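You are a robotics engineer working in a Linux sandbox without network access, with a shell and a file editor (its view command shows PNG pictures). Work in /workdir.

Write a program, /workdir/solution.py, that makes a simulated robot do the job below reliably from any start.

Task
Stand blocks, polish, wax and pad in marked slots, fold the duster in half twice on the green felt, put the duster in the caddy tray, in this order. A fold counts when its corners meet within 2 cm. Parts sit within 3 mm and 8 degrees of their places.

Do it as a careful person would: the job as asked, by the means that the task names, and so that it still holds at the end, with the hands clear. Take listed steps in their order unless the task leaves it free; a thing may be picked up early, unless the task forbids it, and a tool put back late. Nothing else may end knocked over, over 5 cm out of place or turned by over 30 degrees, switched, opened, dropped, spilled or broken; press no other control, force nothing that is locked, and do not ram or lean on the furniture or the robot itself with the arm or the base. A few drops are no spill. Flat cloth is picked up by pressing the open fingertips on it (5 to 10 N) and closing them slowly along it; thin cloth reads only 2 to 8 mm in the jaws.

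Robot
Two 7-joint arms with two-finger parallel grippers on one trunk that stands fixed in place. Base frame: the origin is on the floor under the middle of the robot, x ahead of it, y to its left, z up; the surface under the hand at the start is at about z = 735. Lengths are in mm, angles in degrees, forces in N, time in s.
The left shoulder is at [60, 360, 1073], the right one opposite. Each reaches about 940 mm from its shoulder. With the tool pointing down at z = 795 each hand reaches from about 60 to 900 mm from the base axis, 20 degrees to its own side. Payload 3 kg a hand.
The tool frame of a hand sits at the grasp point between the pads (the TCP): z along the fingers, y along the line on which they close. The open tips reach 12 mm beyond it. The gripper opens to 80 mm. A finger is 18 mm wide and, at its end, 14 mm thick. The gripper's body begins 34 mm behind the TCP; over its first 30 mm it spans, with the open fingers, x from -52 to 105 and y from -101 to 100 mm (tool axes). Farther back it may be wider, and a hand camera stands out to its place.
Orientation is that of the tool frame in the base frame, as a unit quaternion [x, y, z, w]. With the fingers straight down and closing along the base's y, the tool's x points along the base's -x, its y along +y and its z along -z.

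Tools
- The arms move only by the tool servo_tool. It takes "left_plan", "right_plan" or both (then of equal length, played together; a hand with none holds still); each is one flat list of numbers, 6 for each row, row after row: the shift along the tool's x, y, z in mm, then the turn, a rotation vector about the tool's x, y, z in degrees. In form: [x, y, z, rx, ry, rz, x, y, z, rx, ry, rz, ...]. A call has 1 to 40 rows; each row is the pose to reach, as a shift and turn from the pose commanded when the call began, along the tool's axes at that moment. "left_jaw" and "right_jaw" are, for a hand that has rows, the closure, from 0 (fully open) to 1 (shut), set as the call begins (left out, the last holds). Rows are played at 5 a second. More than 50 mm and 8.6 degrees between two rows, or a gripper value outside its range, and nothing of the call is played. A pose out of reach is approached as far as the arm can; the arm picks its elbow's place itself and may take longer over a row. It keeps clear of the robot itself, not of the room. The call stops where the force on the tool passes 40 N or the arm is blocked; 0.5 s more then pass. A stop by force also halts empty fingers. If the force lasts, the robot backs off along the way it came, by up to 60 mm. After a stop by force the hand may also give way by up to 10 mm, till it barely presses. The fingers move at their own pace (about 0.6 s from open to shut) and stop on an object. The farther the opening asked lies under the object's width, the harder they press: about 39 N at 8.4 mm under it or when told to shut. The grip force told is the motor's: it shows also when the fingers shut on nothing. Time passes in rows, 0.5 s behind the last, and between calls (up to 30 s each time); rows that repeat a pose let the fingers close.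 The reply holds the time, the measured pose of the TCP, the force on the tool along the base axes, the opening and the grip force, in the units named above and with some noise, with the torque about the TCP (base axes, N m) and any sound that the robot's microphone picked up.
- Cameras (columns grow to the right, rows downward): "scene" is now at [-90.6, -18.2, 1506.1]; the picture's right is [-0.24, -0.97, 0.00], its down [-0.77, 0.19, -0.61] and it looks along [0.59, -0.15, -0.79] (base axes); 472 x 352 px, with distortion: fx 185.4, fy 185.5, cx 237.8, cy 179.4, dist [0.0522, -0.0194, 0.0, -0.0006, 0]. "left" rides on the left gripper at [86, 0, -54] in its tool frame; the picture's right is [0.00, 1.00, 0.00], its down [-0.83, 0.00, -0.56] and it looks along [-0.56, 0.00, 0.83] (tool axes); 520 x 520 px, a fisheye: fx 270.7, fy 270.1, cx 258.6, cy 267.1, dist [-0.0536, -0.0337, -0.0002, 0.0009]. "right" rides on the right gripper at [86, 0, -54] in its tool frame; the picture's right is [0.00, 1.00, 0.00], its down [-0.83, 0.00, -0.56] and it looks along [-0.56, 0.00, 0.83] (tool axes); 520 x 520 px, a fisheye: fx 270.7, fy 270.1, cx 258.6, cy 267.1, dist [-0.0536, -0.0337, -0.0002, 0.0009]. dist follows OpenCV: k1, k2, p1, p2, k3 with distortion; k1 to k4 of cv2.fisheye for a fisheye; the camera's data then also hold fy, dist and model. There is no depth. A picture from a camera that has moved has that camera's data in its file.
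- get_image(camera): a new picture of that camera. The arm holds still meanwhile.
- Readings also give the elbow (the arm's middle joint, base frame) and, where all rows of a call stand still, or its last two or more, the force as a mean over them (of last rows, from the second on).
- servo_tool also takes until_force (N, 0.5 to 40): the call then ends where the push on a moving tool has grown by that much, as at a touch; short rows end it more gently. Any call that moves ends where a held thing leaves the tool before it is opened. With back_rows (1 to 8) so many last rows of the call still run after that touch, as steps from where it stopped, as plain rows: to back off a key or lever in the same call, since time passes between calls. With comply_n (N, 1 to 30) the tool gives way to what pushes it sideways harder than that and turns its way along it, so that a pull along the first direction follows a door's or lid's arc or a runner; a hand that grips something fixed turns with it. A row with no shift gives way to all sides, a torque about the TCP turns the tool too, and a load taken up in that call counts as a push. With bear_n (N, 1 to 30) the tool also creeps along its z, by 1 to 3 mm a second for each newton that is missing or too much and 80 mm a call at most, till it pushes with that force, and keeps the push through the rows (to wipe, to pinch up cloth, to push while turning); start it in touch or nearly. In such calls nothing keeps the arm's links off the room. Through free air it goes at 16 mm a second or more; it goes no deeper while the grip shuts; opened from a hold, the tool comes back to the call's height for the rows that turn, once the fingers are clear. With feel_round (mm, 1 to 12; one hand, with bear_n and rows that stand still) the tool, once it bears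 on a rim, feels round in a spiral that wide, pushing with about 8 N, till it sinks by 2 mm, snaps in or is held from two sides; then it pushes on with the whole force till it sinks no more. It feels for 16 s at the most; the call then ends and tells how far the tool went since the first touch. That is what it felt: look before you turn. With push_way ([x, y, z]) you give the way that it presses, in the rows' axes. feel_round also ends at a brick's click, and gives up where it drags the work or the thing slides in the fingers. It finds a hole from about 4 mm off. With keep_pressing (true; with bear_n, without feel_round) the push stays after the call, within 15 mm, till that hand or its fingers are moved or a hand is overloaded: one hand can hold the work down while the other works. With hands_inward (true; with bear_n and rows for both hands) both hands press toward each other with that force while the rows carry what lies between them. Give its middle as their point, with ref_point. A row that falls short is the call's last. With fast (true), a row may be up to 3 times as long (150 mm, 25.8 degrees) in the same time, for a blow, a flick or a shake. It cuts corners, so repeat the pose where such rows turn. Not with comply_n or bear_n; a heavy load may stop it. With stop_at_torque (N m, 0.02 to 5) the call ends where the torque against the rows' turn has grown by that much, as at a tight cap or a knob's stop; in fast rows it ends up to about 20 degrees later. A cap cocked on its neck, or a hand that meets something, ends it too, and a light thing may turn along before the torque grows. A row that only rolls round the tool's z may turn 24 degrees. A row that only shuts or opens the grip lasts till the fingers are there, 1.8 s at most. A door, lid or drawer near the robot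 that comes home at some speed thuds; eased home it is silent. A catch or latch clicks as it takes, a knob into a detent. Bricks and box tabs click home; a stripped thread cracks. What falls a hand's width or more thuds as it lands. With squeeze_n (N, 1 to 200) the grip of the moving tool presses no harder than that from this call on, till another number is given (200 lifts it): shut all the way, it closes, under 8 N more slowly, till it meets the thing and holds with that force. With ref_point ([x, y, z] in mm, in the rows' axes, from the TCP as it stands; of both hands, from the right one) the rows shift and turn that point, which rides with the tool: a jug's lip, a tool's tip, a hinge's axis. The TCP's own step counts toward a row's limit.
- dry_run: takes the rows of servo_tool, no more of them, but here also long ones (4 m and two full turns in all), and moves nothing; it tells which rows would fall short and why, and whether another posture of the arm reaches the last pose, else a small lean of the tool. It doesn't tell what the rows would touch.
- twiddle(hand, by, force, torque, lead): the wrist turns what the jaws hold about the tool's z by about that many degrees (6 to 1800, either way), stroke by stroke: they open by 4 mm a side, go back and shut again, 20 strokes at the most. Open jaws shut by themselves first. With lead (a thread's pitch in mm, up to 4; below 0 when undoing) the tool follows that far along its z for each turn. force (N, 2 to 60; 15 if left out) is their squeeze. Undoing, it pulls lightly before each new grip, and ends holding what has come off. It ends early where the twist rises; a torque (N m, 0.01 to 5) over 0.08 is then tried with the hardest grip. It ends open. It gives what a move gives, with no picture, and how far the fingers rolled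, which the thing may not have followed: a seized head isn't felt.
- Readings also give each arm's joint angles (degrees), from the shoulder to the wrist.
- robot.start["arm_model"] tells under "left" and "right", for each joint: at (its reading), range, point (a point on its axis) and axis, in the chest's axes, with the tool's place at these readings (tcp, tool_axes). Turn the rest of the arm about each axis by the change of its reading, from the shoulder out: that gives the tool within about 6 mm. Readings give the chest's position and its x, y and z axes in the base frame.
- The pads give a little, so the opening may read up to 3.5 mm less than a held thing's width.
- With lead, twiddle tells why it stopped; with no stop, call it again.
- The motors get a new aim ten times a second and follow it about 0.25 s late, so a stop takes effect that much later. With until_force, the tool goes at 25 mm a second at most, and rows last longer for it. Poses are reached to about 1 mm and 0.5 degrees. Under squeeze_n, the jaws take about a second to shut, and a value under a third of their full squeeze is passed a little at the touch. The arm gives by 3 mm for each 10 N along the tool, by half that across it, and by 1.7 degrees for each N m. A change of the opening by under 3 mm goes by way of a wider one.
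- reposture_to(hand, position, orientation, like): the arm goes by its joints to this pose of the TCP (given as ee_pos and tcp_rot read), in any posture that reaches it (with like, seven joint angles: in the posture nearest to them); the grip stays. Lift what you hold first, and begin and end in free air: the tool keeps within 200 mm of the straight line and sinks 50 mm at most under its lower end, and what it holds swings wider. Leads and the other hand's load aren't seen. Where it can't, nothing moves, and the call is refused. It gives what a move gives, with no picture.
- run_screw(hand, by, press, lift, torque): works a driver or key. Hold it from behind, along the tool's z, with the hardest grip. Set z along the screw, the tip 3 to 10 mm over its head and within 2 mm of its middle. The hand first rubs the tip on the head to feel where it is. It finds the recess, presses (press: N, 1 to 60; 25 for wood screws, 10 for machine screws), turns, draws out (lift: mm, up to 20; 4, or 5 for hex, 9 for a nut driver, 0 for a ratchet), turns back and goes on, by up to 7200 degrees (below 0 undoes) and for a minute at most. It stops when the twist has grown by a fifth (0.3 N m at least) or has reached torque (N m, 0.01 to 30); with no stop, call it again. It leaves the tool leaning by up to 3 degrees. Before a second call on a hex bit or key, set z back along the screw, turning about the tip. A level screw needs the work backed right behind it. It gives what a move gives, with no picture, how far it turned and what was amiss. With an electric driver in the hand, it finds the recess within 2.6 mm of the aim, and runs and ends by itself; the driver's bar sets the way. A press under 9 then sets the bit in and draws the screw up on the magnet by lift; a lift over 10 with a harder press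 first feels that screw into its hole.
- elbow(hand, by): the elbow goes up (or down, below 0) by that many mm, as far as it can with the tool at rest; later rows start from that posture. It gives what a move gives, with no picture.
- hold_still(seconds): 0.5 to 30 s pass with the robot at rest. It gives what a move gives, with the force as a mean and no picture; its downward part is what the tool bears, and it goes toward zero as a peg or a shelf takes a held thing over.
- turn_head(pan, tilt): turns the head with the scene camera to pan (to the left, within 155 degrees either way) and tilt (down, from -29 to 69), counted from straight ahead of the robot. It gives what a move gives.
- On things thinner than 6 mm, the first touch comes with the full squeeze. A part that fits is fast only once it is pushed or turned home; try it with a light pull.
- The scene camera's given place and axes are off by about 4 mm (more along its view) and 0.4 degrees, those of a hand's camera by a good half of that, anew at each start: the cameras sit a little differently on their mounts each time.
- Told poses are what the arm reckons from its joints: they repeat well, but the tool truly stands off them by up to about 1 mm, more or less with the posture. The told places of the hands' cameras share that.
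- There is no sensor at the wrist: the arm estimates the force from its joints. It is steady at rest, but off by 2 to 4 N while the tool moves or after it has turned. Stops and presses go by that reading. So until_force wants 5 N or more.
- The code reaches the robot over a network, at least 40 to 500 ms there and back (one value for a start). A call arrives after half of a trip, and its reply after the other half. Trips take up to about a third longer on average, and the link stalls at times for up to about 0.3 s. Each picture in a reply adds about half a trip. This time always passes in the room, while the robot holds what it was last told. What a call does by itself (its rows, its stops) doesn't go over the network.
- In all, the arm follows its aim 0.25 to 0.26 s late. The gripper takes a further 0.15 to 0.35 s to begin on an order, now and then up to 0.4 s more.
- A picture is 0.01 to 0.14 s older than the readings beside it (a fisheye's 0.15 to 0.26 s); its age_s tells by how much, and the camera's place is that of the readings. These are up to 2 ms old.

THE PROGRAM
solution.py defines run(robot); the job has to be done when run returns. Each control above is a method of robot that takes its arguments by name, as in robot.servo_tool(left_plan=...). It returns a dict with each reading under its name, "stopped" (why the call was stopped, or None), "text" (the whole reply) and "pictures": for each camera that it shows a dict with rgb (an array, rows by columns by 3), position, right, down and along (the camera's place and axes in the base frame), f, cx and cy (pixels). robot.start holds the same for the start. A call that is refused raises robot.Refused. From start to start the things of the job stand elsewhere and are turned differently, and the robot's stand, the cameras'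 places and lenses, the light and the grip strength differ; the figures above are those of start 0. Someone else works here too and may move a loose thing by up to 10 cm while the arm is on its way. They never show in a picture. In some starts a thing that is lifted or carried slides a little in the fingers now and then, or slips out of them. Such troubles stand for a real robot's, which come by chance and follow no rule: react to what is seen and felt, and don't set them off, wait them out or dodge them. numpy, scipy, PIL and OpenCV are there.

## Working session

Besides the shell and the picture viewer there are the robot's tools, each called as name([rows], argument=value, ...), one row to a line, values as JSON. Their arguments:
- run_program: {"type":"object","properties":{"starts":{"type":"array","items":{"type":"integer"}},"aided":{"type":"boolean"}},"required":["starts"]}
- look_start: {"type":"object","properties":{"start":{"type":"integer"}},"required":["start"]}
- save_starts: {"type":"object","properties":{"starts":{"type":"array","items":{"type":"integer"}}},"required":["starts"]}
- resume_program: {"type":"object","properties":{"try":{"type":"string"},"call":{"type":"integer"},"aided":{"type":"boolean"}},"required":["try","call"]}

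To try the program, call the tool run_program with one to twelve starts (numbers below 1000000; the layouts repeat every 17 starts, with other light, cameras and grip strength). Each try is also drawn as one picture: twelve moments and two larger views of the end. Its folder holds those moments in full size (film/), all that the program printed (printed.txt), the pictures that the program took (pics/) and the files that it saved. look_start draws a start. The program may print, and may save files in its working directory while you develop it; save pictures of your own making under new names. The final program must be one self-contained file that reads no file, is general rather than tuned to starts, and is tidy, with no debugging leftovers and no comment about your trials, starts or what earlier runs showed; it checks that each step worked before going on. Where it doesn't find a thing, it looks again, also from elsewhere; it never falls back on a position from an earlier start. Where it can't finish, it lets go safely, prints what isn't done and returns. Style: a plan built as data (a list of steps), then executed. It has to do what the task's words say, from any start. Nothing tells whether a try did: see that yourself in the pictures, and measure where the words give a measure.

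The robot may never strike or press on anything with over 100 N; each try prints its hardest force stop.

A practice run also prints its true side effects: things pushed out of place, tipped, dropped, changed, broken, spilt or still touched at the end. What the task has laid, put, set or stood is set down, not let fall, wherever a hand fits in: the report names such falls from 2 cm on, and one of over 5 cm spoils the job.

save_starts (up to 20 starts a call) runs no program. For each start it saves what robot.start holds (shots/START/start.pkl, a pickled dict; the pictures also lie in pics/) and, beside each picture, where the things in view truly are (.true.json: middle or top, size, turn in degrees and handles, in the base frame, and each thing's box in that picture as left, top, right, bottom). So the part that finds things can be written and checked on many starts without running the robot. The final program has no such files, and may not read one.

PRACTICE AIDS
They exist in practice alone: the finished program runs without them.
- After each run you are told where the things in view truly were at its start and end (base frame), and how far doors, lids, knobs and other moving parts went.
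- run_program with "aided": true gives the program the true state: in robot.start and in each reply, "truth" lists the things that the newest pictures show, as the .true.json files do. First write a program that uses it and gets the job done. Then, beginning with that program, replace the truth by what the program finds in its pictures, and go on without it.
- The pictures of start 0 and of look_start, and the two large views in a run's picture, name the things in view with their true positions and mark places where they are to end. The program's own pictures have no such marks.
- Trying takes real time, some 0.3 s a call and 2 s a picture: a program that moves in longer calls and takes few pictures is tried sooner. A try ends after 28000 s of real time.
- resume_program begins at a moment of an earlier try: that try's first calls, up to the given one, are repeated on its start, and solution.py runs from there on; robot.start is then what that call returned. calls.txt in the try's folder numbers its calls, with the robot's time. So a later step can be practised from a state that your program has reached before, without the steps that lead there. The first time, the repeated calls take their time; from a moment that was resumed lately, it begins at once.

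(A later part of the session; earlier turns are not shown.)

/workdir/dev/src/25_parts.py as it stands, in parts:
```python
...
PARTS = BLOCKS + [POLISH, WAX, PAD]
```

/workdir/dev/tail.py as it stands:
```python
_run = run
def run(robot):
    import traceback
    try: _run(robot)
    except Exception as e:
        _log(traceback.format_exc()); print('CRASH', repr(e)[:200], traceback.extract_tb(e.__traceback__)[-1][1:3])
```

View /tmp/m.png

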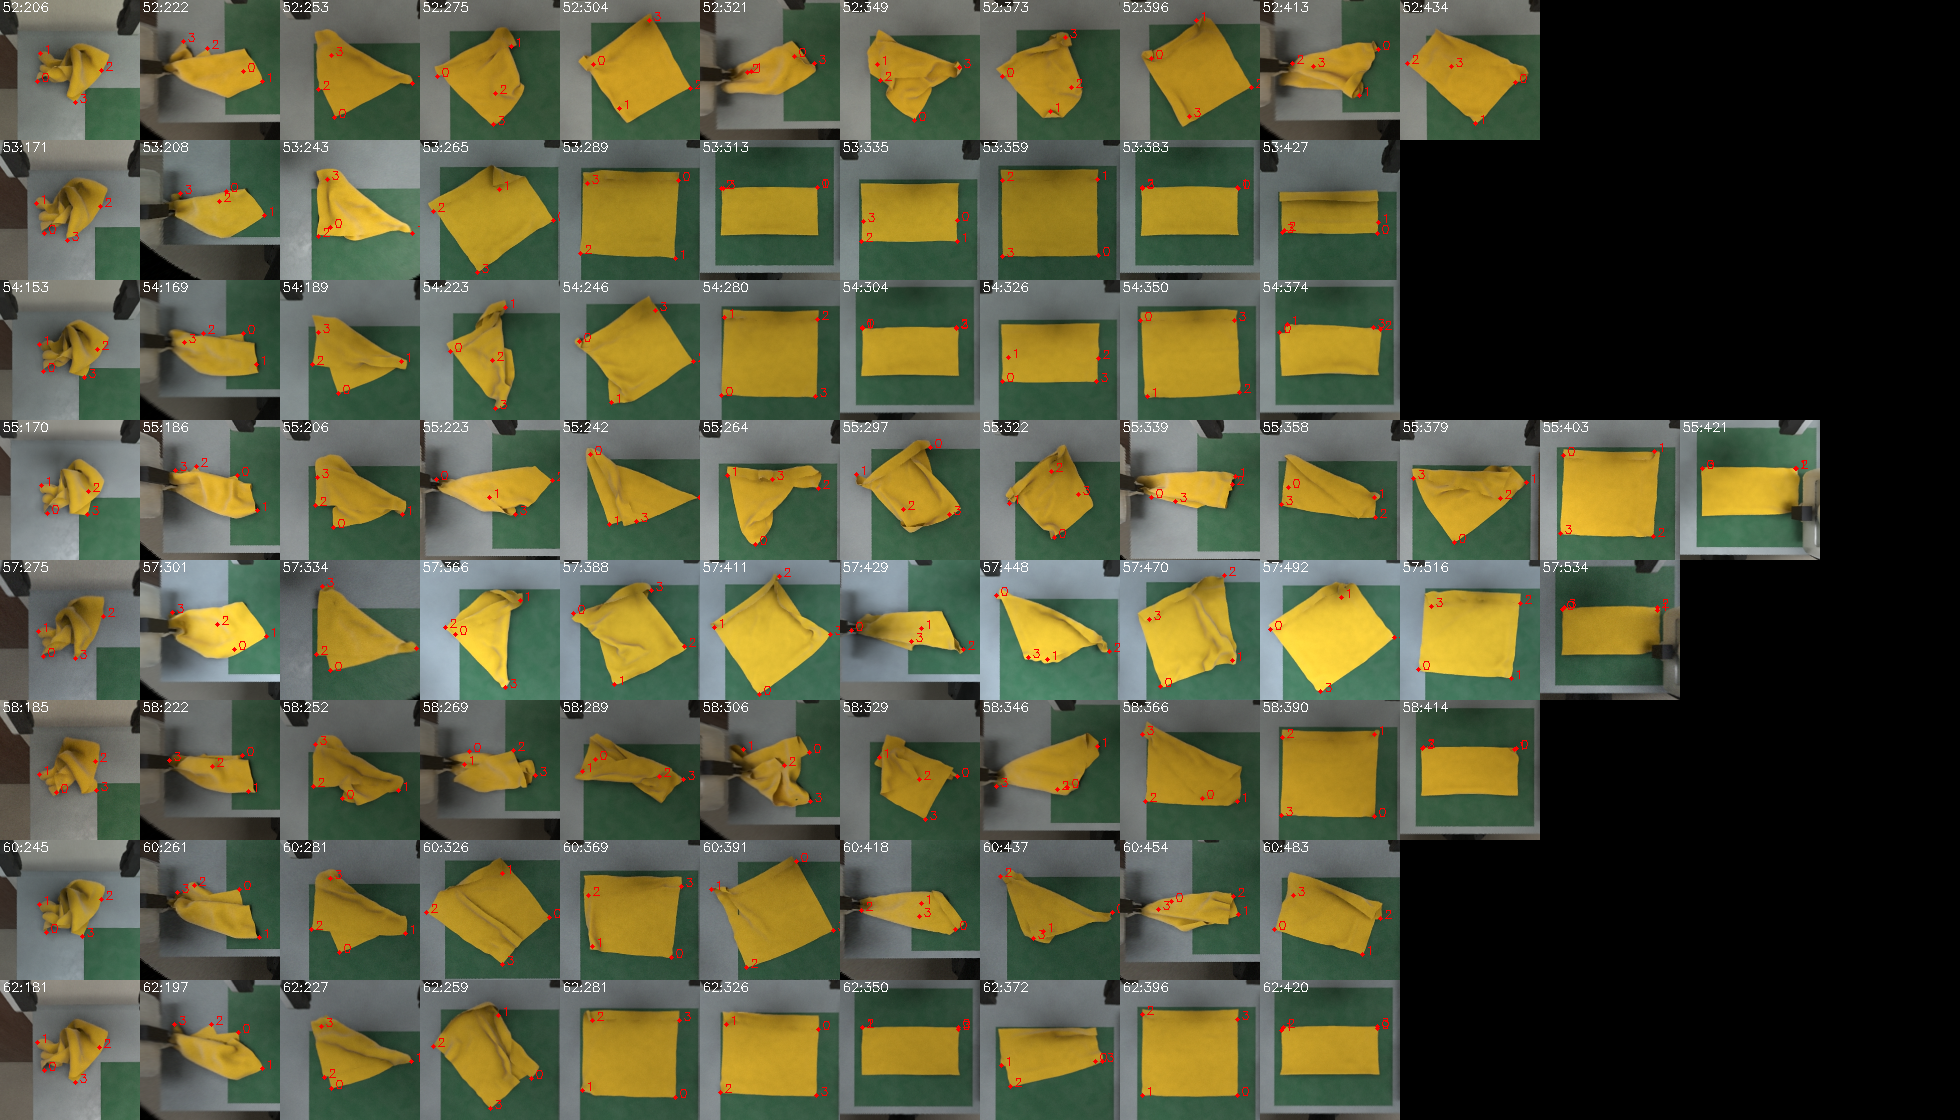

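```bash
cd /workdir/dev
cd ../runs; for s in 56:112:128 59:106:141 63:66:122; do IFS=: read a b c <<< $s; echo == $a; awk -v b=$b -v c=$c '{n=substr($1,2)+0; if(n>=b&&n<=c)print}' 080_start$a/log.txt | grep -v "track_caddy\|(wax\|(pad\|>> " | sed -E 's/ [0-9]+s w[0-9]+\]/]/; s/\(V[^)]*\), arr, //; s/  +/ /g' | cut -c1-190 | grep -i "purple\|polish\|stop" | tail -n 14; done; echo == 61;  grep "polish" 080_start61/log.txt | sed -E 's/ [0-9]+s w[0-9]+\]/]/; s/  +/ /g' | cut -c1-190 | sed -n '2,16p'
```

```text
== 56
[114] pick (polish, G(left w36 False foot [ 0.1 0.4 64.1] up [0. 0.])) -> True TRUE [569.0, 278.0, 782.0] yaw -147.0 tilt 0
[116] stop: row 16 (left hand): LEFT [] [567. 62. 812.] 20.3/0N [ 24 30 6 118 -6 32 35] [-31 -17 50 166 29 28 -9]
[117] carry (polish, G(left w36 False foot [ 0.1 0.4 64.1] up [0. 0.]), P([568.1 63.6 801.1] [ 0.7 -180. -0. ])) -> False TRUE [585.0, 72.0, 755.0] yaw -63.0 tilt 90
[118] set_aside (polish, G(left w36 False foot [ 0.1 0.4 64.1] up [0. 0.])) -> None TRUE [585.0, 72.0, 755.0] yaw -63.0 tilt 90
[127] search (polish, 1, 0.50) -> None None TRUE [585.0, 72.0, 755.0] yaw -63.0 tilt 90
[127] search (polish, None, 0.42) -> None None TRUE [585.0, 72.0, 755.0] yaw -63.0 tilt 90
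== 59
[106] recheck (polish, V) -> None P([440.4 -35.9 737.2] [-0. -0.2 -0. ]) TRUE [441.0, -35.0, 784.0] yaw -53.0 tilt 0
[109] pick (polish, G(right w36 True foot [ 0. -0.4 64.4] up [-0.1 0.2])) -> True TRUE [440.0, -36.0, 784.0] yaw -53.0 tilt 0
[110] stop: row 27 (right hand): LEFT [] [ 534. -397. 855.] 15.4/0N [ 0 -22 -27 150 -12 51 -17] [-15 11 10 142 -5 27 -90]
[111] carry (polish, G(right w36 True foot [ 0. -0.4 64.4] up [-0.1 0.2]), P([ 521.2 -408.9 834.5] [ 127.4 -126.9 -0.3])) -> False TRUE [551.0, -288.0, 755.0] yaw -1.0 tilt 90
[118] search (polish, 1, 0.50) -> None None TRUE [551.0, -288.0, 755.0] yaw -1.0 tilt 90
[118] search (polish, None, 0.42) -> None None TRUE [551.0, -288.0, 755.0] yaw -1.0 tilt 90
[122] search (polish, 1, 0.50) -> None None TRUE [551.0, -288.0, 755.0] yaw -1.0 tilt 90
[122] search (polish, None, 0.42) -> None None TRUE [551.0, -288.0, 755.0] yaw -1.0 tilt 90
[129] search (polish, 1, 0.50) -> None None TRUE [551.0, -288.0, 755.0] yaw -1.0 tilt 90
[129] search (polish, None, 0.25) -> None None TRUE [551.0, -288.0, 755.0] yaw -1.0 tilt 90
[132] check_seated (polish, V) -> None None TRUE [551.0, -288.0, 755.0] yaw -1.0 tilt 90
[140] search (polish, 1, 0.50) -> None None TRUE [551.0, -288.0, 755.0] yaw -1.0 tilt 90
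[140] search (polish, None, 0.42) -> None P([ 728.7 -624. 766.3] [ 18. 100.8 -18.4]) TRUE [551.0, -288.0, 755.0] yaw -1.0 tilt 90
== 63
[72] stop: row 26 (right hand): LEFT [] [ 463. -411. 840.] 0.0/30N [-10 -21 -16 150 -8 50 -20] [-21 5 13 155 -4 20 -39]
[80] search (purple block, 1, 0.50) -> None P([583.1 -58.4 737. ] [ 0. 0. 33.6]) TRUE [583.0, -57.0, 767.0] yaw 124.0 tilt 0
[80] search (polish, 1, 0.50) -> None P([ 527. -121.9 737. ] [ 0. 0. -0.]) TRUE [527.0, -121.0, 784.0] yaw -158.0 tilt 0
[82] recheck (purple block, V) -> None P([583. -57.1 737.4] [-0.2 -0.3 33.9]) TRUE [583.0, -57.0, 767.0] yaw 124.0 tilt 0
[82] recheck (polish, V) -> None P([ 527.9 -120.8 737.1] [-0.1 -0.1 -0. ]) TRUE [527.0, -121.0, 784.0] yaw -158.0 tilt 0
[85] pick (purple block, G(right w20 True foot [-9.8 0.4 47.1] up [11.9 -0.1])) -> True TRUE [583.0, -58.0, 767.0] yaw 124.0 tilt 0
[86] stop: row 30 (right hand): LEFT [] [ 344. -393. 838.] 0.0/33N [-12 -21 -14 150 -6 50 -22] [-25 -8 21 169 3 31 -8]
[87] carry (purple block, G(right w20 True foot [-9.8 0.4 47.1] up [11.9 -0.1]), P([ 342.6 -391.7 817.2] [ -0.3 -167.9 0.1])) -> False TRUE [405.0, -354.0, 760.0] yaw 89.0 tilt 90
[94] search (purple block, 1, 0.50) -> None None TRUE [405.0, -354.0, 760.0] yaw 89.0 tilt 90
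[94] search (polish, 1, 0.50) -> None P([ 526.8 -121.5 737. ] [0. 0. 0.]) TRUE [527.0, -121.0, 784.0] yaw -158.0 tilt 0
[94] search (purple block, None, 0.42) -> None P([ 435.5 -353.8 762. ] [-125.4 4.1 125.4]) TRUE [405.0, -354.0, 760.0] yaw 89.0 tilt 90
[100] tell_ends (purple block) -> None P([ 375.6 -349.9 762. ] [125.4 -4.1 125.4]) TRUE [405.0, -354.0, 760.0] yaw 89.0 tilt 90
[103] recheck (purple block, V) -> None P([ 375.9 -352.9 762. ] [126.4 -3.3 126.5]) TRUE [405.0, -354.0, 760.0] yaw 89.0 tilt 90
[116] stop: row 14 (right hand): touch [] [ 342. -533. 792.] 19.4/43N
== 61
[16] recheck (polish, V) -> None P([376.4 147.1 735.1] [ 0.3 -0.1 0. ]) TRUE [376.0, 149.0, 782.0] yaw 29.0 tilt 0
[34] recheck (polish, V) -> None P([376.8 149.4 735.2] [ 0.4 -0.2 0. ]) TRUE [376.0, 149.0, 782.0] yaw 29.0 tilt 0
[48] search (polish, (V, V, V), arr, 1, 0.50) -> None P([376. 146.3 735. ] [ 0. 0. -0.]) TRUE [376.0, 149.0, 782.0] yaw 29.0 tilt 0
[56] recheck (polish, V) -> None P([377. 146.7 734.9] [-0.5 -0.2 -0. ]) TRUE [376.0, 149.0, 782.0] yaw 29.0 tilt 0
[72] recheck (polish, V) -> None P([377.6 147.3 735.2] [-0. -0.3 0.4]) TRUE [376.0, 149.0, 782.0] yaw 29.0 tilt 0
[85] recheck (polish, V) -> None P([377. 147.2 735.4] [-0.1 -0.3 0.5]) TRUE [376.0, 149.0, 782.0] yaw 29.0 tilt 0
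[656] search (polish, (V, V, V), arr, 1, 0.50) -> None P([376.1 146.2 735. ] [0. 0. 0.]) TRUE [376.0, 149.0, 782.0] yaw 29.0 tilt 0
[697] recheck (polish, V) -> None P([377. 148. 735.1] [ 0.4 -0. -0. ]) TRUE [376.0, 149.0, 782.0] yaw 29.0 tilt 0
[700] pick (polish, G(right w36 True foot [-0.1 0.9 64.2] up [-0.1 -0.4])) -> True TRUE [377.0, 149.0, 782.0] yaw 29.0 tilt 0
[701] carry (polish, G(right w36 True foot [-0.1 0.9 64.2] up [-0.1 -0.4]), P([ 422.1 -359. 833. ] [-127. 127.1 -0.2])) -> True TRUE [422.0, -357.0, 837.0] yaw 29.0 tilt 1
[702] measure_hold (polish, G(right w36 True foot [-0.8 0.9 64.2] up [ 0.2 -0.9]), V) -> True TRUE [422.0, -357.0, 837.0] yaw 29.0 tilt 1
[704] try_slot (polish, G(right w36 True foot [-0.8 0.9 64.2] up [ 0.2 -0.9]), (0, 0)) -> True TRUE [422.0, -358.0, 790.0] yaw 30.0 tilt 0
[709] check_seated (polish, V) -> None None TRUE [404.0, -360.0, 806.0] yaw 25.0 tilt 27
[716] search (polish, (V, V, V), arr, 1, 0.50) -> None None TRUE [404.0, -360.0, 806.0] yaw 25.0 tilt 27
[716] search (polish, (V, V, V), arr, None, 0.42) -> None None TRUE [404.0, -360.0, 806.0] yaw 25.0 tilt 27
```

```bash
cd /workdir/dev; cat src/25_parts.py; sed -n 1,135p src/20_view.py
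```

```text
# ---------------------------------------------------------------- the parts and how they look

class Part:
    """A rigid part. Its frame lies in the middle of its foot, with z up along it."""
    name: str
    colour: str
    width: float        # between the jaws
    height: float
    grip_height: float
    skin: np.ndarray    # points of the surface
    normals: np.ndarray
    paints: np.ndarray  # the colours that each of them may show, joined by "|"
    rests: list         # the ways it can rest, upright first: its pose over the spot, and the yaws that differ
    squeeze = 200.0

    def outline(self, eye):
        """Rows of a point and its tangent on the edges that show from the eye (in the part's frame)."""
        raise NotImplementedError

    def hint(self, view, spots):
        """How much the picture suggests that the part is on each of the spots."""
        return np.mean([sample(view.colour(self.colour), view.project(spots + z * UP)) for z in (8, 18, 32)], 0)

    def paint_match(self, view, pose, clear, shifts=np.zeros((1, 3))):
        """For each shift of the pose: the visible area of the part that has its colour, and all the visible area."""
        facing = (unit(pose.inverse(view.eye.place) - self.skin) * self.normals).sum(1)
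        right, visible = np.zeros(len(shifts)), np.zeros(len(shifts))
        for paint in np.unique(self.paints):
            chosen = (self.paints == paint) & (facing > 0.15)
            if chosen.any():
                pixels = view.project(pose(self.skin[chosen]) + shifts[:, None])
                seen = sample(clear, pixels) * facing[chosen]
                right += (seen * np.max([sample(view.colour(name), pixels) for name in paint.split("|")], 0)).sum(1)
                visible += seen.sum(1)
        return np.array([right, visible])

    def likeness(self, views, clears, pose, shifts=np.zeros((1, 3))):
        """For each shift of the pose, how much the pictures look like the part there, from 0 to 1."""
        paint, edge = np.zeros((2, len(shifts))), np.zeros((2, len(shifts)))
        for view, clear in zip(views, clears):
            paint += self.paint_match(view, pose, clear, shifts)
            edges = self.outline(pose.inverse(view.eye.place))[::2]
            _, normals = edge_pixels(view, pose, edges[:, :3], edges[:, 3:])
            doubled = np.column_stack([normals[:, 0] ** 2 - normals[:, 1] ** 2, 2 * normals.prod(1)])
            pixels = view.project(pose(edges[:, :3]) + shifts[:, None])
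            seen = sample(clear, pixels)
            edge += [(seen * (sample(view.edges, pixels) * doubled).sum(-1)).sum(1), seen.sum(1)]
        return paint[0] / (paint[1] + 3) * np.maximum(edge[0], 0) / (edge[1] + 4)

    def fit(self, views, clears, pose, sigma, frame=np.eye(3), reaches=(6, 4, 2.5), pivot=0.0):
        """The exact pose near a given one, and the share of the part's edges that were found.

        sigma tells how far it may shift along and turn about the axes of frame, round its point at height pivot.
        """
        def moved(change):
            lever = Pose(pivot * UP, np.eye(3))
            return (pose @ lever).nudged(change, frame) @ lever.inverse

        def sighting(view, clear, change):
            edges = self.outline(moved(change).inverse(view.eye.place))
            pixels, normals = edge_pixels(view, moved(change), edges[:, :3], edges[:, 3:])
            seen = sample(clear, pixels) > 0.99
            return view, lambda c: view.project(moved(c)(edges[seen, :3])), normals[seen], None

        change, support = fit_edges(lambda c: [sighting(*pair, c) for pair in zip(views, clears)], sigma, reaches)
        return moved(change), support

    def settle(self, views, clears, spot, rests, span=12.0):
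        """The likeliest resting pose within span of a spot on the table, and its likeness."""
        shifts = at(grid(*[np.linspace(-span, span, 9)] * 2).reshape(-1, 2), 0.0)
        guesses = []
        for rest, yaws in rests:
            for yaw in yaws:
                pose = Pose(spot, spin(yaw)) @ rest
                scores = self.likeness(views, clears, pose, shifts)
                guesses.append((scores.max(), pose.shifted(shifts[scores.argmax()])))
        guesses.sort(key=lambda guess: -guess[0])
        poses = [self.fit(views, clears, pose, (5, 5, 0, 0, 0, 10))[0] for _, pose in guesses[:3]]
        return max(((pose, self.agreement(views, clears, pose)) for pose in poses), key=lambda found: found[1])

    def lean(self, views, clears, pose):
        """The likeliest pose near a given one if the part may lean on something, and its likeness."""
        shifts = np.array(list(itertools.product(range(-12, 13, 4), range(-12, 13, 4), (-8, 0, 8))), float)
        middle, guesses = Pose(self.height / 2 * UP, np.eye(3)), []
        for tilt, towards, yaw in itertools.product((12, 24, 36), range(0, 360, 45), (-20, 0, 20)):
            tilted = (pose @ middle).nudged(np.r_[0, 0, 0, tilt * way(towards), yaw]) @ middle.inverse
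            scores = self.likeness(views, clears, tilted, shifts)
            guesses.append((scores.max(), tilted.shifted(shifts[scores.argmax()])))
        guesses.sort(key=lambda guess: -guess[0])
        poses = [self.fit(views, clears, guess, (4, 4, 4, 8, 8, 8), pivot=self.height / 2)[0] for _, guess in guesses[:4]]
        return max(((pose, self.agreement(views, clears, pose)) for pose in poses), key=lambda found: found[1])

    def agreement(self, views, clears, pose):
        """Like likeness, but each camera may be a little off."""
        shifts = at(grid(*[np.linspace(-3, 3, 5)] * 2).reshape(-1, 2), 0.0)
        scores = [self.likeness([view], [clear], pose, shifts).max() for view, clear in zip(views, clears)]
        shown = [sample(clear, view.project(pose(self.skin))).mean() ** 2 for view, clear in zip(views, clears)]
        return float(np.dot(scores, shown) / max(sum(shown), 0.5))

    def search(self, views, clears, spots, rests):
        """The likeliest resting pose on a grid of spots, and its likeness."""
        seen = [sample(clear, view.project(spots + 30 * UP)) for view, clear in zip(views, clears)]
        hints = sum(self.hint(view, spots) * shown for view, shown in zip(views, seen)) / (sum(seen) + 0.5)
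        hints = ndimage.gaussian_filter(hints, 1.5)
        found = []
        while len(found) < (4 if len(rests[-1][1]) > 1 else 12) and not any(score > 0.55 for _, score in found):
            spot = spots[np.unravel_index(hints.argmax(), hints.shape)]
            hints[norm(spots - spot) < 20] = 0
            found.append(self.settle(views, clears, spot, rests))
        return max(found, key=lambda match: match[1])


class Block(Part):
    """A sanding block, with its grit printed in white on top."""
    SIZE = np.array([50.0, 20.0, 60.0])
    BEVEL = 0.4
    width, height, grip_height = 20.0, 60.0, 48.0

    def __init__(self, colour):
        self.name, self.colour = f"{colour} block", colour
        skin, normals, paints = [], [], []
        for axis, side in itertools.product(range(3), (-1, 1)):
            spans = [[side * size / 2] if i == axis else np.linspace(3 - size / 2, size / 2 - 3, int(size / 6))
                     for i, size in enumerate(self.SIZE)]
            face = list(itertools.product(*spans))
            skin += face
            normals += [side * np.eye(3)[axis]] * len(face)
            paints += [f"printed {colour}" if (axis, side) == (2, 1) else colour] * len(face)
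        self.skin, self.normals, self.paints = np.array(skin) + 30 * UP, np.array(normals), np.array(paints)
        self.rests = [(Pose(high / 2 * UP, turn(tip)) @ Pose(-30 * UP, np.eye(3)), range(0, 180, 12))
                      for high, tip in ((60, (0, 0, 0)), (20, (90, 0, 0)), (50, (0, 90, 0)))]

    def outline(self, eye):
        half, eye = self.SIZE / 2 - self.BEVEL, eye - 30 * UP
        edges = []
        for (i, j), si, sj in itertools.product(((0, 1), (0, 2), (1, 2)), (-1, 1), (-1, 1)):
            if si * eye[i] > half[i] or sj * eye[j] > half[j]:
                middle, along = (si * np.eye(3)[i] + sj * np.eye(3)[j]) * half + 30 * UP, np.eye(3)[3 - i - j] * half
                edges.append(line_edge(middle - along, middle + along, norm(along) / 7))
        return np.vstack(edges)

    def shows_print(self, view, pose):
        """Whether the end that is the top in this pose bears the print."""
        face = at(grid(np.arange(-19, 19.1, 0.5), np.arange(-5, 5.1, 0.5)), self.height)
        saturation = sample(view.hsv[1], view.project(pose(face)))
        return np.percentile(saturation, 10) < 0.75 * np.median(sample(view.hsv[1], view.project(pose(self.skin))))


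class Round(Part):
    """A round part, given from its foot up by (radius, height, colour of the surface up to there)."""

    def __init__(self, name, grip_height, bevel, profile):
        self.name, self.grip_height, self.bevel, self.colour = name, grip_height, bevel, profile[0][2]
        self.width, self.height = 2.0 * profile[0][0], float(profile[-1][1])
        knots = np.array([(profile[0][0], 0.0)] + [knot[:2] for knot in profile], float)
        self.bands = [(a, b, -across(unit(b - a))) for a, b in zip(knots, knots[1:])]
        skin, normals, paints = [], [], []
        for (a, b, normal), (_, _, paint) in zip(self.bands, profile):
            rings = max(1, round(norm(b - a) / 6))
            for radius, z in a + (np.arange(rings)[:, None] + 0.5) / rings * (b - a):
                out = way(np.linspace(0, 360, max(3, int(radius)), endpoint=False))
                skin.append(at(radius * out, z))
                normals.append(at(normal[0] * out, normal[1]))
                paints += [paint] * len(out)
        self.skin, self.normals, self.paints = np.vstack(skin), np.vstack(normals), np.array(paints)
        lying = Pose(self.width / 2 * UP, turn((0, 90, 0))) @ Pose(-knots[1, 1] / 2 * UP, np.eye(3))
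        self.rests = [(Pose(np.zeros(3), np.eye(3)), [0]), (lying, range(0, 360, 12))]

    def outline(self, eye):
        def faces_eye(points, normal):
            return ((eye - points) * at(normal[0] * unit(points[:, :2]), normal[1])).sum(1) > 0

        edges, below = [], np.array([0.0, -1.0])
        for a, b, normal in self.bands:
            if a[0] > 5:
                bevel = self.bevel if a[1] == 0 else 0.0
                ring = circle_edge(0.0, a[0] - bevel, a[1] + bevel, int(2 * a[0]))
                edges.append(ring[faces_eye(ring[:, :3], normal) | faces_eye(ring[:, :3], below)])
            if a[0] == b[0] and 5 < a[0] < norm(eye[:2]) and b[1] - a[1] > 5:
                for side in (-1, 1):
                    limb = a[0] * way(heading(eye) + side * np.degrees(np.arccos(a[0] / norm(eye[:2]))))
                    edges.append(line_edge(at(limb, a[1]), at(limb, b[1])))
            below = normal
        edges = np.vstack(edges)
        sight = edges[:, None, :3] + np.arange(4.0, 40.0, 3.0)[:, None] * unit(eye - edges[:, :3])[:, None]
        hidden = np.zeros(len(edges), bool)
        for a, b, _ in self.bands:
            hidden |= ((sight[..., 2] > a[1]) & (sight[..., 2] < b[1]) & (norm(sight[..., :2]) < b[0] - 1.0)).any(1)
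        return edges[~hidden]


class Bottle(Round):
    """A white bottle, best told from the grey table by its black cap. Squeezed hard, it clings to the pads."""
    squeeze = 15.0

    def hint(self, view, spots):
        cap = sample(view.colour("black"), view.project(spots + (self.height - 6) * UP))
        bright = view.colour("white") * ramp(view.hsv[2] / (cv2.blur(view.hsv[2], (41, 41)) + 1e-3), 0.8, 1.3)
        shoulder = [sample(bright, view.project(spots + at(15 * way(angle), 72.0))) for angle in range(0, 360, 60)]
        return cap * np.mean(shoulder, 0)


class Tin(Round):
    """A yellow tin, told from the duster by its metal lid."""

    def hint(self, view, spots):
        def yellow(points):
            return sample(view.colour("yellow"), view.project(points))

        towards = at(unit((view.eye.place - spots)[..., :2]), 0.0)
        lid = np.max([yellow(spots + at(14 * way(angle), self.height)) for angle in range(0, 360, 60)], 0)
        beside = np.mean([yellow(spots + at(side * across(towards), 25.0)) for side in (-32, 32)]
                         + [yellow(spots + 36 * towards)], 0)
        return (1 - lid) * (1 - beside) * np.mean([yellow(spots + 22 * towards + z * UP) for z in (8, 22, 36)], 0)


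BLOCKS = [Block(colour) for colour in ("purple", "red", "orange", "green", "blue")]
POLISH = Bottle("polish", 64.0, 0.0, [(18, 70, "white"), (10, 78, "white"), (10, 94, "black"), (0, 94, "black")])
WAX = Tin("wax", 44.0, 0.6, [(22, 48.5, "yellow"), (22, 53.5, "white|black"), (0, 53.5, "white|black")])
PAD = Round("pad", 46.0, 0.45, [(20, 52, "pink"), (13, 53, "pink"), (13, 56, "black"), (2, 56, "black"),
                                (2, 76, "white|black")])
PARTS = BLOCKS + [POLISH, WAX, PAD]
# ---------------------------------------------------------------- pictures

# name: hue, hue tolerance, lowest and highest saturation
COLOURS = {
    "purple": (268, 20, 0.34, 1.0), "red": (2, 10, 0.58, 1.0), "orange": (28, 7, 0.67, 1.0),
    "green": (126, 18, 0.47, 1.0), "blue": (216, 14, 0.44, 1.0), "pink": (346, 20, 0.25, 0.52),
    "yellow": (47, 10, 0.52, 1.0), "wood": (33, 9, 0.33, 0.68), "felt": (138, 28, 0.20, 0.62),
}
FINGER = [(x, y, z) for z, half, ys in ((14, 11, (-1, 16)), (-6, 12, (-1, 20)), (-22, 14, (2, 28)), (-36, 14, (2, 28)))
          for x in (-half, half) for y in ys]


class View:
    """One picture, with the means to look up points of the room in it."""

    def __init__(self, picture, tool=None, opening=0.0, mount_error=np.zeros(6)):
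        self.rgb = np.asarray(picture["rgb"])
        self.lens = np.asarray(picture["dist"], float)
        self.fisheye = picture["model"] == "fisheye"
        self.focal = np.array([picture["f"], picture["fy"]])
        self.middle = np.array([picture["cx"], picture["cy"]])
        self.told = Pose(np.array(picture["position"], float),
                         np.array([picture["right"], picture["down"], picture["along"]], float).T)
        self.tool, self.opening = tool, opening
        self.eye = self.remounted(mount_error)
        self.colours = {}

    def remounted(self, mount_error):
        return self.told.nudged(mount_error, self.told.axes)

    def project(self, points, eye=None):
        local = (eye or self.eye).inverse(points)
        k = self.lens
        if self.fisheye:
            off = norm(local[..., :2]) + 1e-9
            angle = np.minimum(np.arctan2(off, local[..., 2]), 1.3)
            flat = local[..., :2] * (angle * np.polyval([*k[3::-1], 1.0], angle ** 2) / off)[..., None]
        else:
            flat = local[..., :2] / np.maximum(local[..., 2:], 1.0)
            flat = flat * np.polyval([k[4], k[1], k[0], 1.0], np.minimum(norm(flat) ** 2, 3.0))[..., None]
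        return flat * self.focal + self.middle

    def silhouette(self, points):
        mask = np.zeros(self.rgb.shape[:2], np.uint8)
        cv2.fillConvexPoly(mask, cv2.convexHull(self.project(points).round().astype(np.int32)), 1)
        return mask

    @cached_property
    def field(self):
        """1 in the picture, 0 on the lens's rim and on the body of the camera's own hand."""
        rows, columns = self.rgb.shape[:2]
        mask = np.ones((rows, columns), np.uint8)
        if self.fisheye:
            mask[norm(grid(np.arange(rows), np.arange(columns)) - self.middle[::-1]) > 0.955 * self.focal[0]] = 0
        if self.tool:
            brow = self.project(self.tool([(22, y, -29) for y in range(-200, 201, 10)]))
            cv2.fillPoly(mask, [np.vstack([brow, (2 * columns, rows), (-columns, rows)]).astype(np.int32)], 0)
        return cv2.erode(mask, np.ones((5, 5), np.uint8), borderValue=0).astype(np.float32)

    @cached_property
    def clear(self):
        """Like field, but also 0 on the fingers."""
        mask = self.field.copy()
        for side in (-1, 1) if self.tool else ():
            finger = self.silhouette(self.tool(np.add(FINGER, (0, self.opening / 2, 0)) * (1, side, 1)))
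            mask[cv2.dilate(finger, np.ones((5, 5), np.uint8)) > 0] = 0
        return mask

    def clear_of(self, things):
        """Like clear, but also 0 on the things, each given by points of its surface."""
        mask = self.clear.copy()
        for points in things:
            mask[cv2.dilate(self.silhouette(points), np.ones((7, 7), np.uint8)) > 0] = 0
        return mask

    @cached_property
    def hsv(self):
        """Hue, saturation and brightness, with the colour cast of the greyish things taken out."""
        smooth = cv2.GaussianBlur(self.rgb.astype(np.float32) / 255, (0, 0), 0.9)
        _, saturation, value = cv2.split(cv2.cvtColor(smooth, cv2.COLOR_RGB2HSV))
        grey = smooth[(saturation < 0.22) & (value > 0.15) & (value < 0.92)].sum(0, dtype=float) + 1.0
        return cv2.split(cv2.cvtColor(smooth * (grey.mean() / grey).astype(np.float32), cv2.COLOR_RGB2HSV))

    def colour(self, name):
        """How well each pixel suits the named colour, from 0 to 1."""
        if name not in self.colours:
            hue, saturation, value = self.hsv
            if name in COLOURS:
                middle, spread, low, high = COLOURS[name]
                suits = (ramp(abs(wrap(hue - middle)), spread + 3, spread - 2) * ramp(value, 0.04, 0.08)
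                         * ramp(saturation, low - 0.05, low + 0.04) * ramp(saturation, high + 0.06, high - 0.03))
            elif name.startswith("printed "):
                middle, spread = COLOURS[name.split()[1]][:2]
                tinted = ramp(abs(wrap(hue - middle)), spread + 6, spread) * ramp(saturation, 0.08, 0.2)
                suits = np.maximum(tinted, 0.6 * self.colour("white"))
            else:
                shade = value / (cv2.dilate(value, np.ones((31, 31), np.uint8)) + 1e-3)
                if name == "black":
                    suits = ramp(shade, 0.62, 0.45) * ramp(saturation, 0.45, 0.3)
                else:
                    suits = ramp(shade, 0.25, 0.4) * ramp(saturation, 0.32, 0.2)
            self.colours[name] = suits.astype(np.float32)
        return self.colours[name]

    @cached_property
    def tones(self):
        """Brightness and two colour differences, on a scale on which steps count alike in light and shade."""
        logs = np.log(cv2.GaussianBlur(self.rgb.astype(np.float32), (0, 0), 0.7) + 25.0)
        return logs @ np.array([[0.3, 0.5, 0.2], [1.0, -1.0, 0.0], [-0.45, -0.45, 0.9]], np.float32).T

    @cached_property
    def edges(self):
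        """Edge strength (up to 1) times the cosine and the sine of twice the edge normal's angle."""
        du, dv = (cv2.Sobel(self.tones, cv2.CV_32F, *order, scale=1 / 8) for order in ((1, 0), (0, 1)))
        doubled = cv2.GaussianBlur(np.dstack([(du * du - dv * dv).sum(2), (2 * du * dv).sum(2)]), (0, 0), 0.8)
        return (doubled / (norm(doubled)[..., None] + 0.03 ** 2)).astype(np.float32)


def sample(image, pixels):
    """The image's values at the pixels; 0 outside it."""
    flat = np.asarray(pixels, np.float32).reshape(-1, 2)
    padded = np.vstack([flat, np.zeros((256 - len(flat) % 256, 2), np.float32)]).reshape(-1, 256, 2)
    values = cv2.remap(image, padded, None, cv2.INTER_LINEAR).reshape(-1, *image.shape[2:])
    return values[:len(flat)].reshape(pixels.shape[:-1] + image.shape[2:])


def edge_offsets(view, pixels, normals, reach, brighter=None):
    """How far along its normal the likeliest edge lies from each pixel, and how distinct that edge is.

    Where brighter is set, only an edge counts at which the picture gets brighter along the normal.
    """
    steps = np.arange(-reach - 1.5, reach + 1.6, 0.5)
    line = pixels[:, None] + steps[:, None] * normals[:, None]
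    tones = np.mean([sample(view.tones, line + side * across(normals)[:, None]) for side in (-1.2, 0.0, 1.2)], 0)
    change = tones[:, 4:] - tones[:, :-4]
```

```bash
cd /workdir; ls dev dev/src; wc -l dev/src/*.py; cat dev/mk.sh
```

```text
dev:
base0.py
cl.py
crop.py
data.py
dbg.py
e1.py
e2.py
e3.py
ed.py
f1.py
f2.py
jaws.py
lg.sh
lib.py
mk.sh
mock.py
mont.py
show.sh
sl.sh
sm.py
src
st.py
t1.py
t2.py
t3.py
t4.py
t5.py
t6.py
t7.py
t8.py
t9.py
tail.py
top.py
vis.py
x_c.py
x_drop.py
x_e.py
x_e1.py
x_e2_classic.py
x_e3_ridge.py
x_e4_roll.py
x_e5_scoop.py
x_fold.py
x_parts.py
zoom.py

dev/src:
10_base.py
20_view.py
25_parts.py
30_caddy.py
40_arms.py
50_bench.py
55_stand.py
60_outline.py
62_cloth_hands.py
65_duster.py
90_plan.py
   114 dev/src/10_base.py
   233 dev/src/20_view.py
   222 dev/src/25_parts.py
   105 dev/src/30_caddy.py
   218 dev/src/40_arms.py
   242 dev/src/50_bench.py
   287 dev/src/55_stand.py
   167 dev/src/60_outline.py
   124 dev/src/62_cloth_hands.py
   255 dev/src/65_duster.py
    44 dev/src/90_plan.py
  2011 total
#!/bin/bash
# mk.sh [extra files]: builds ../solution.py from src/ plus development extras
cd /workdir/dev; python3 - "$@" <<'PY'
import glob, sys
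s = '\n\n\n'.join(open(f).read().strip('\n') for f in sorted(glob.glob('src/*.py')) + sys.argv[1:] + (['tail.py'] if sys.argv[1:] else [])) + '\n'
compile(s, 'solution.py', 'exec'); open('../solution.py', 'w').write(s); print(s.count('\n'), 'lines')
PY
date
```

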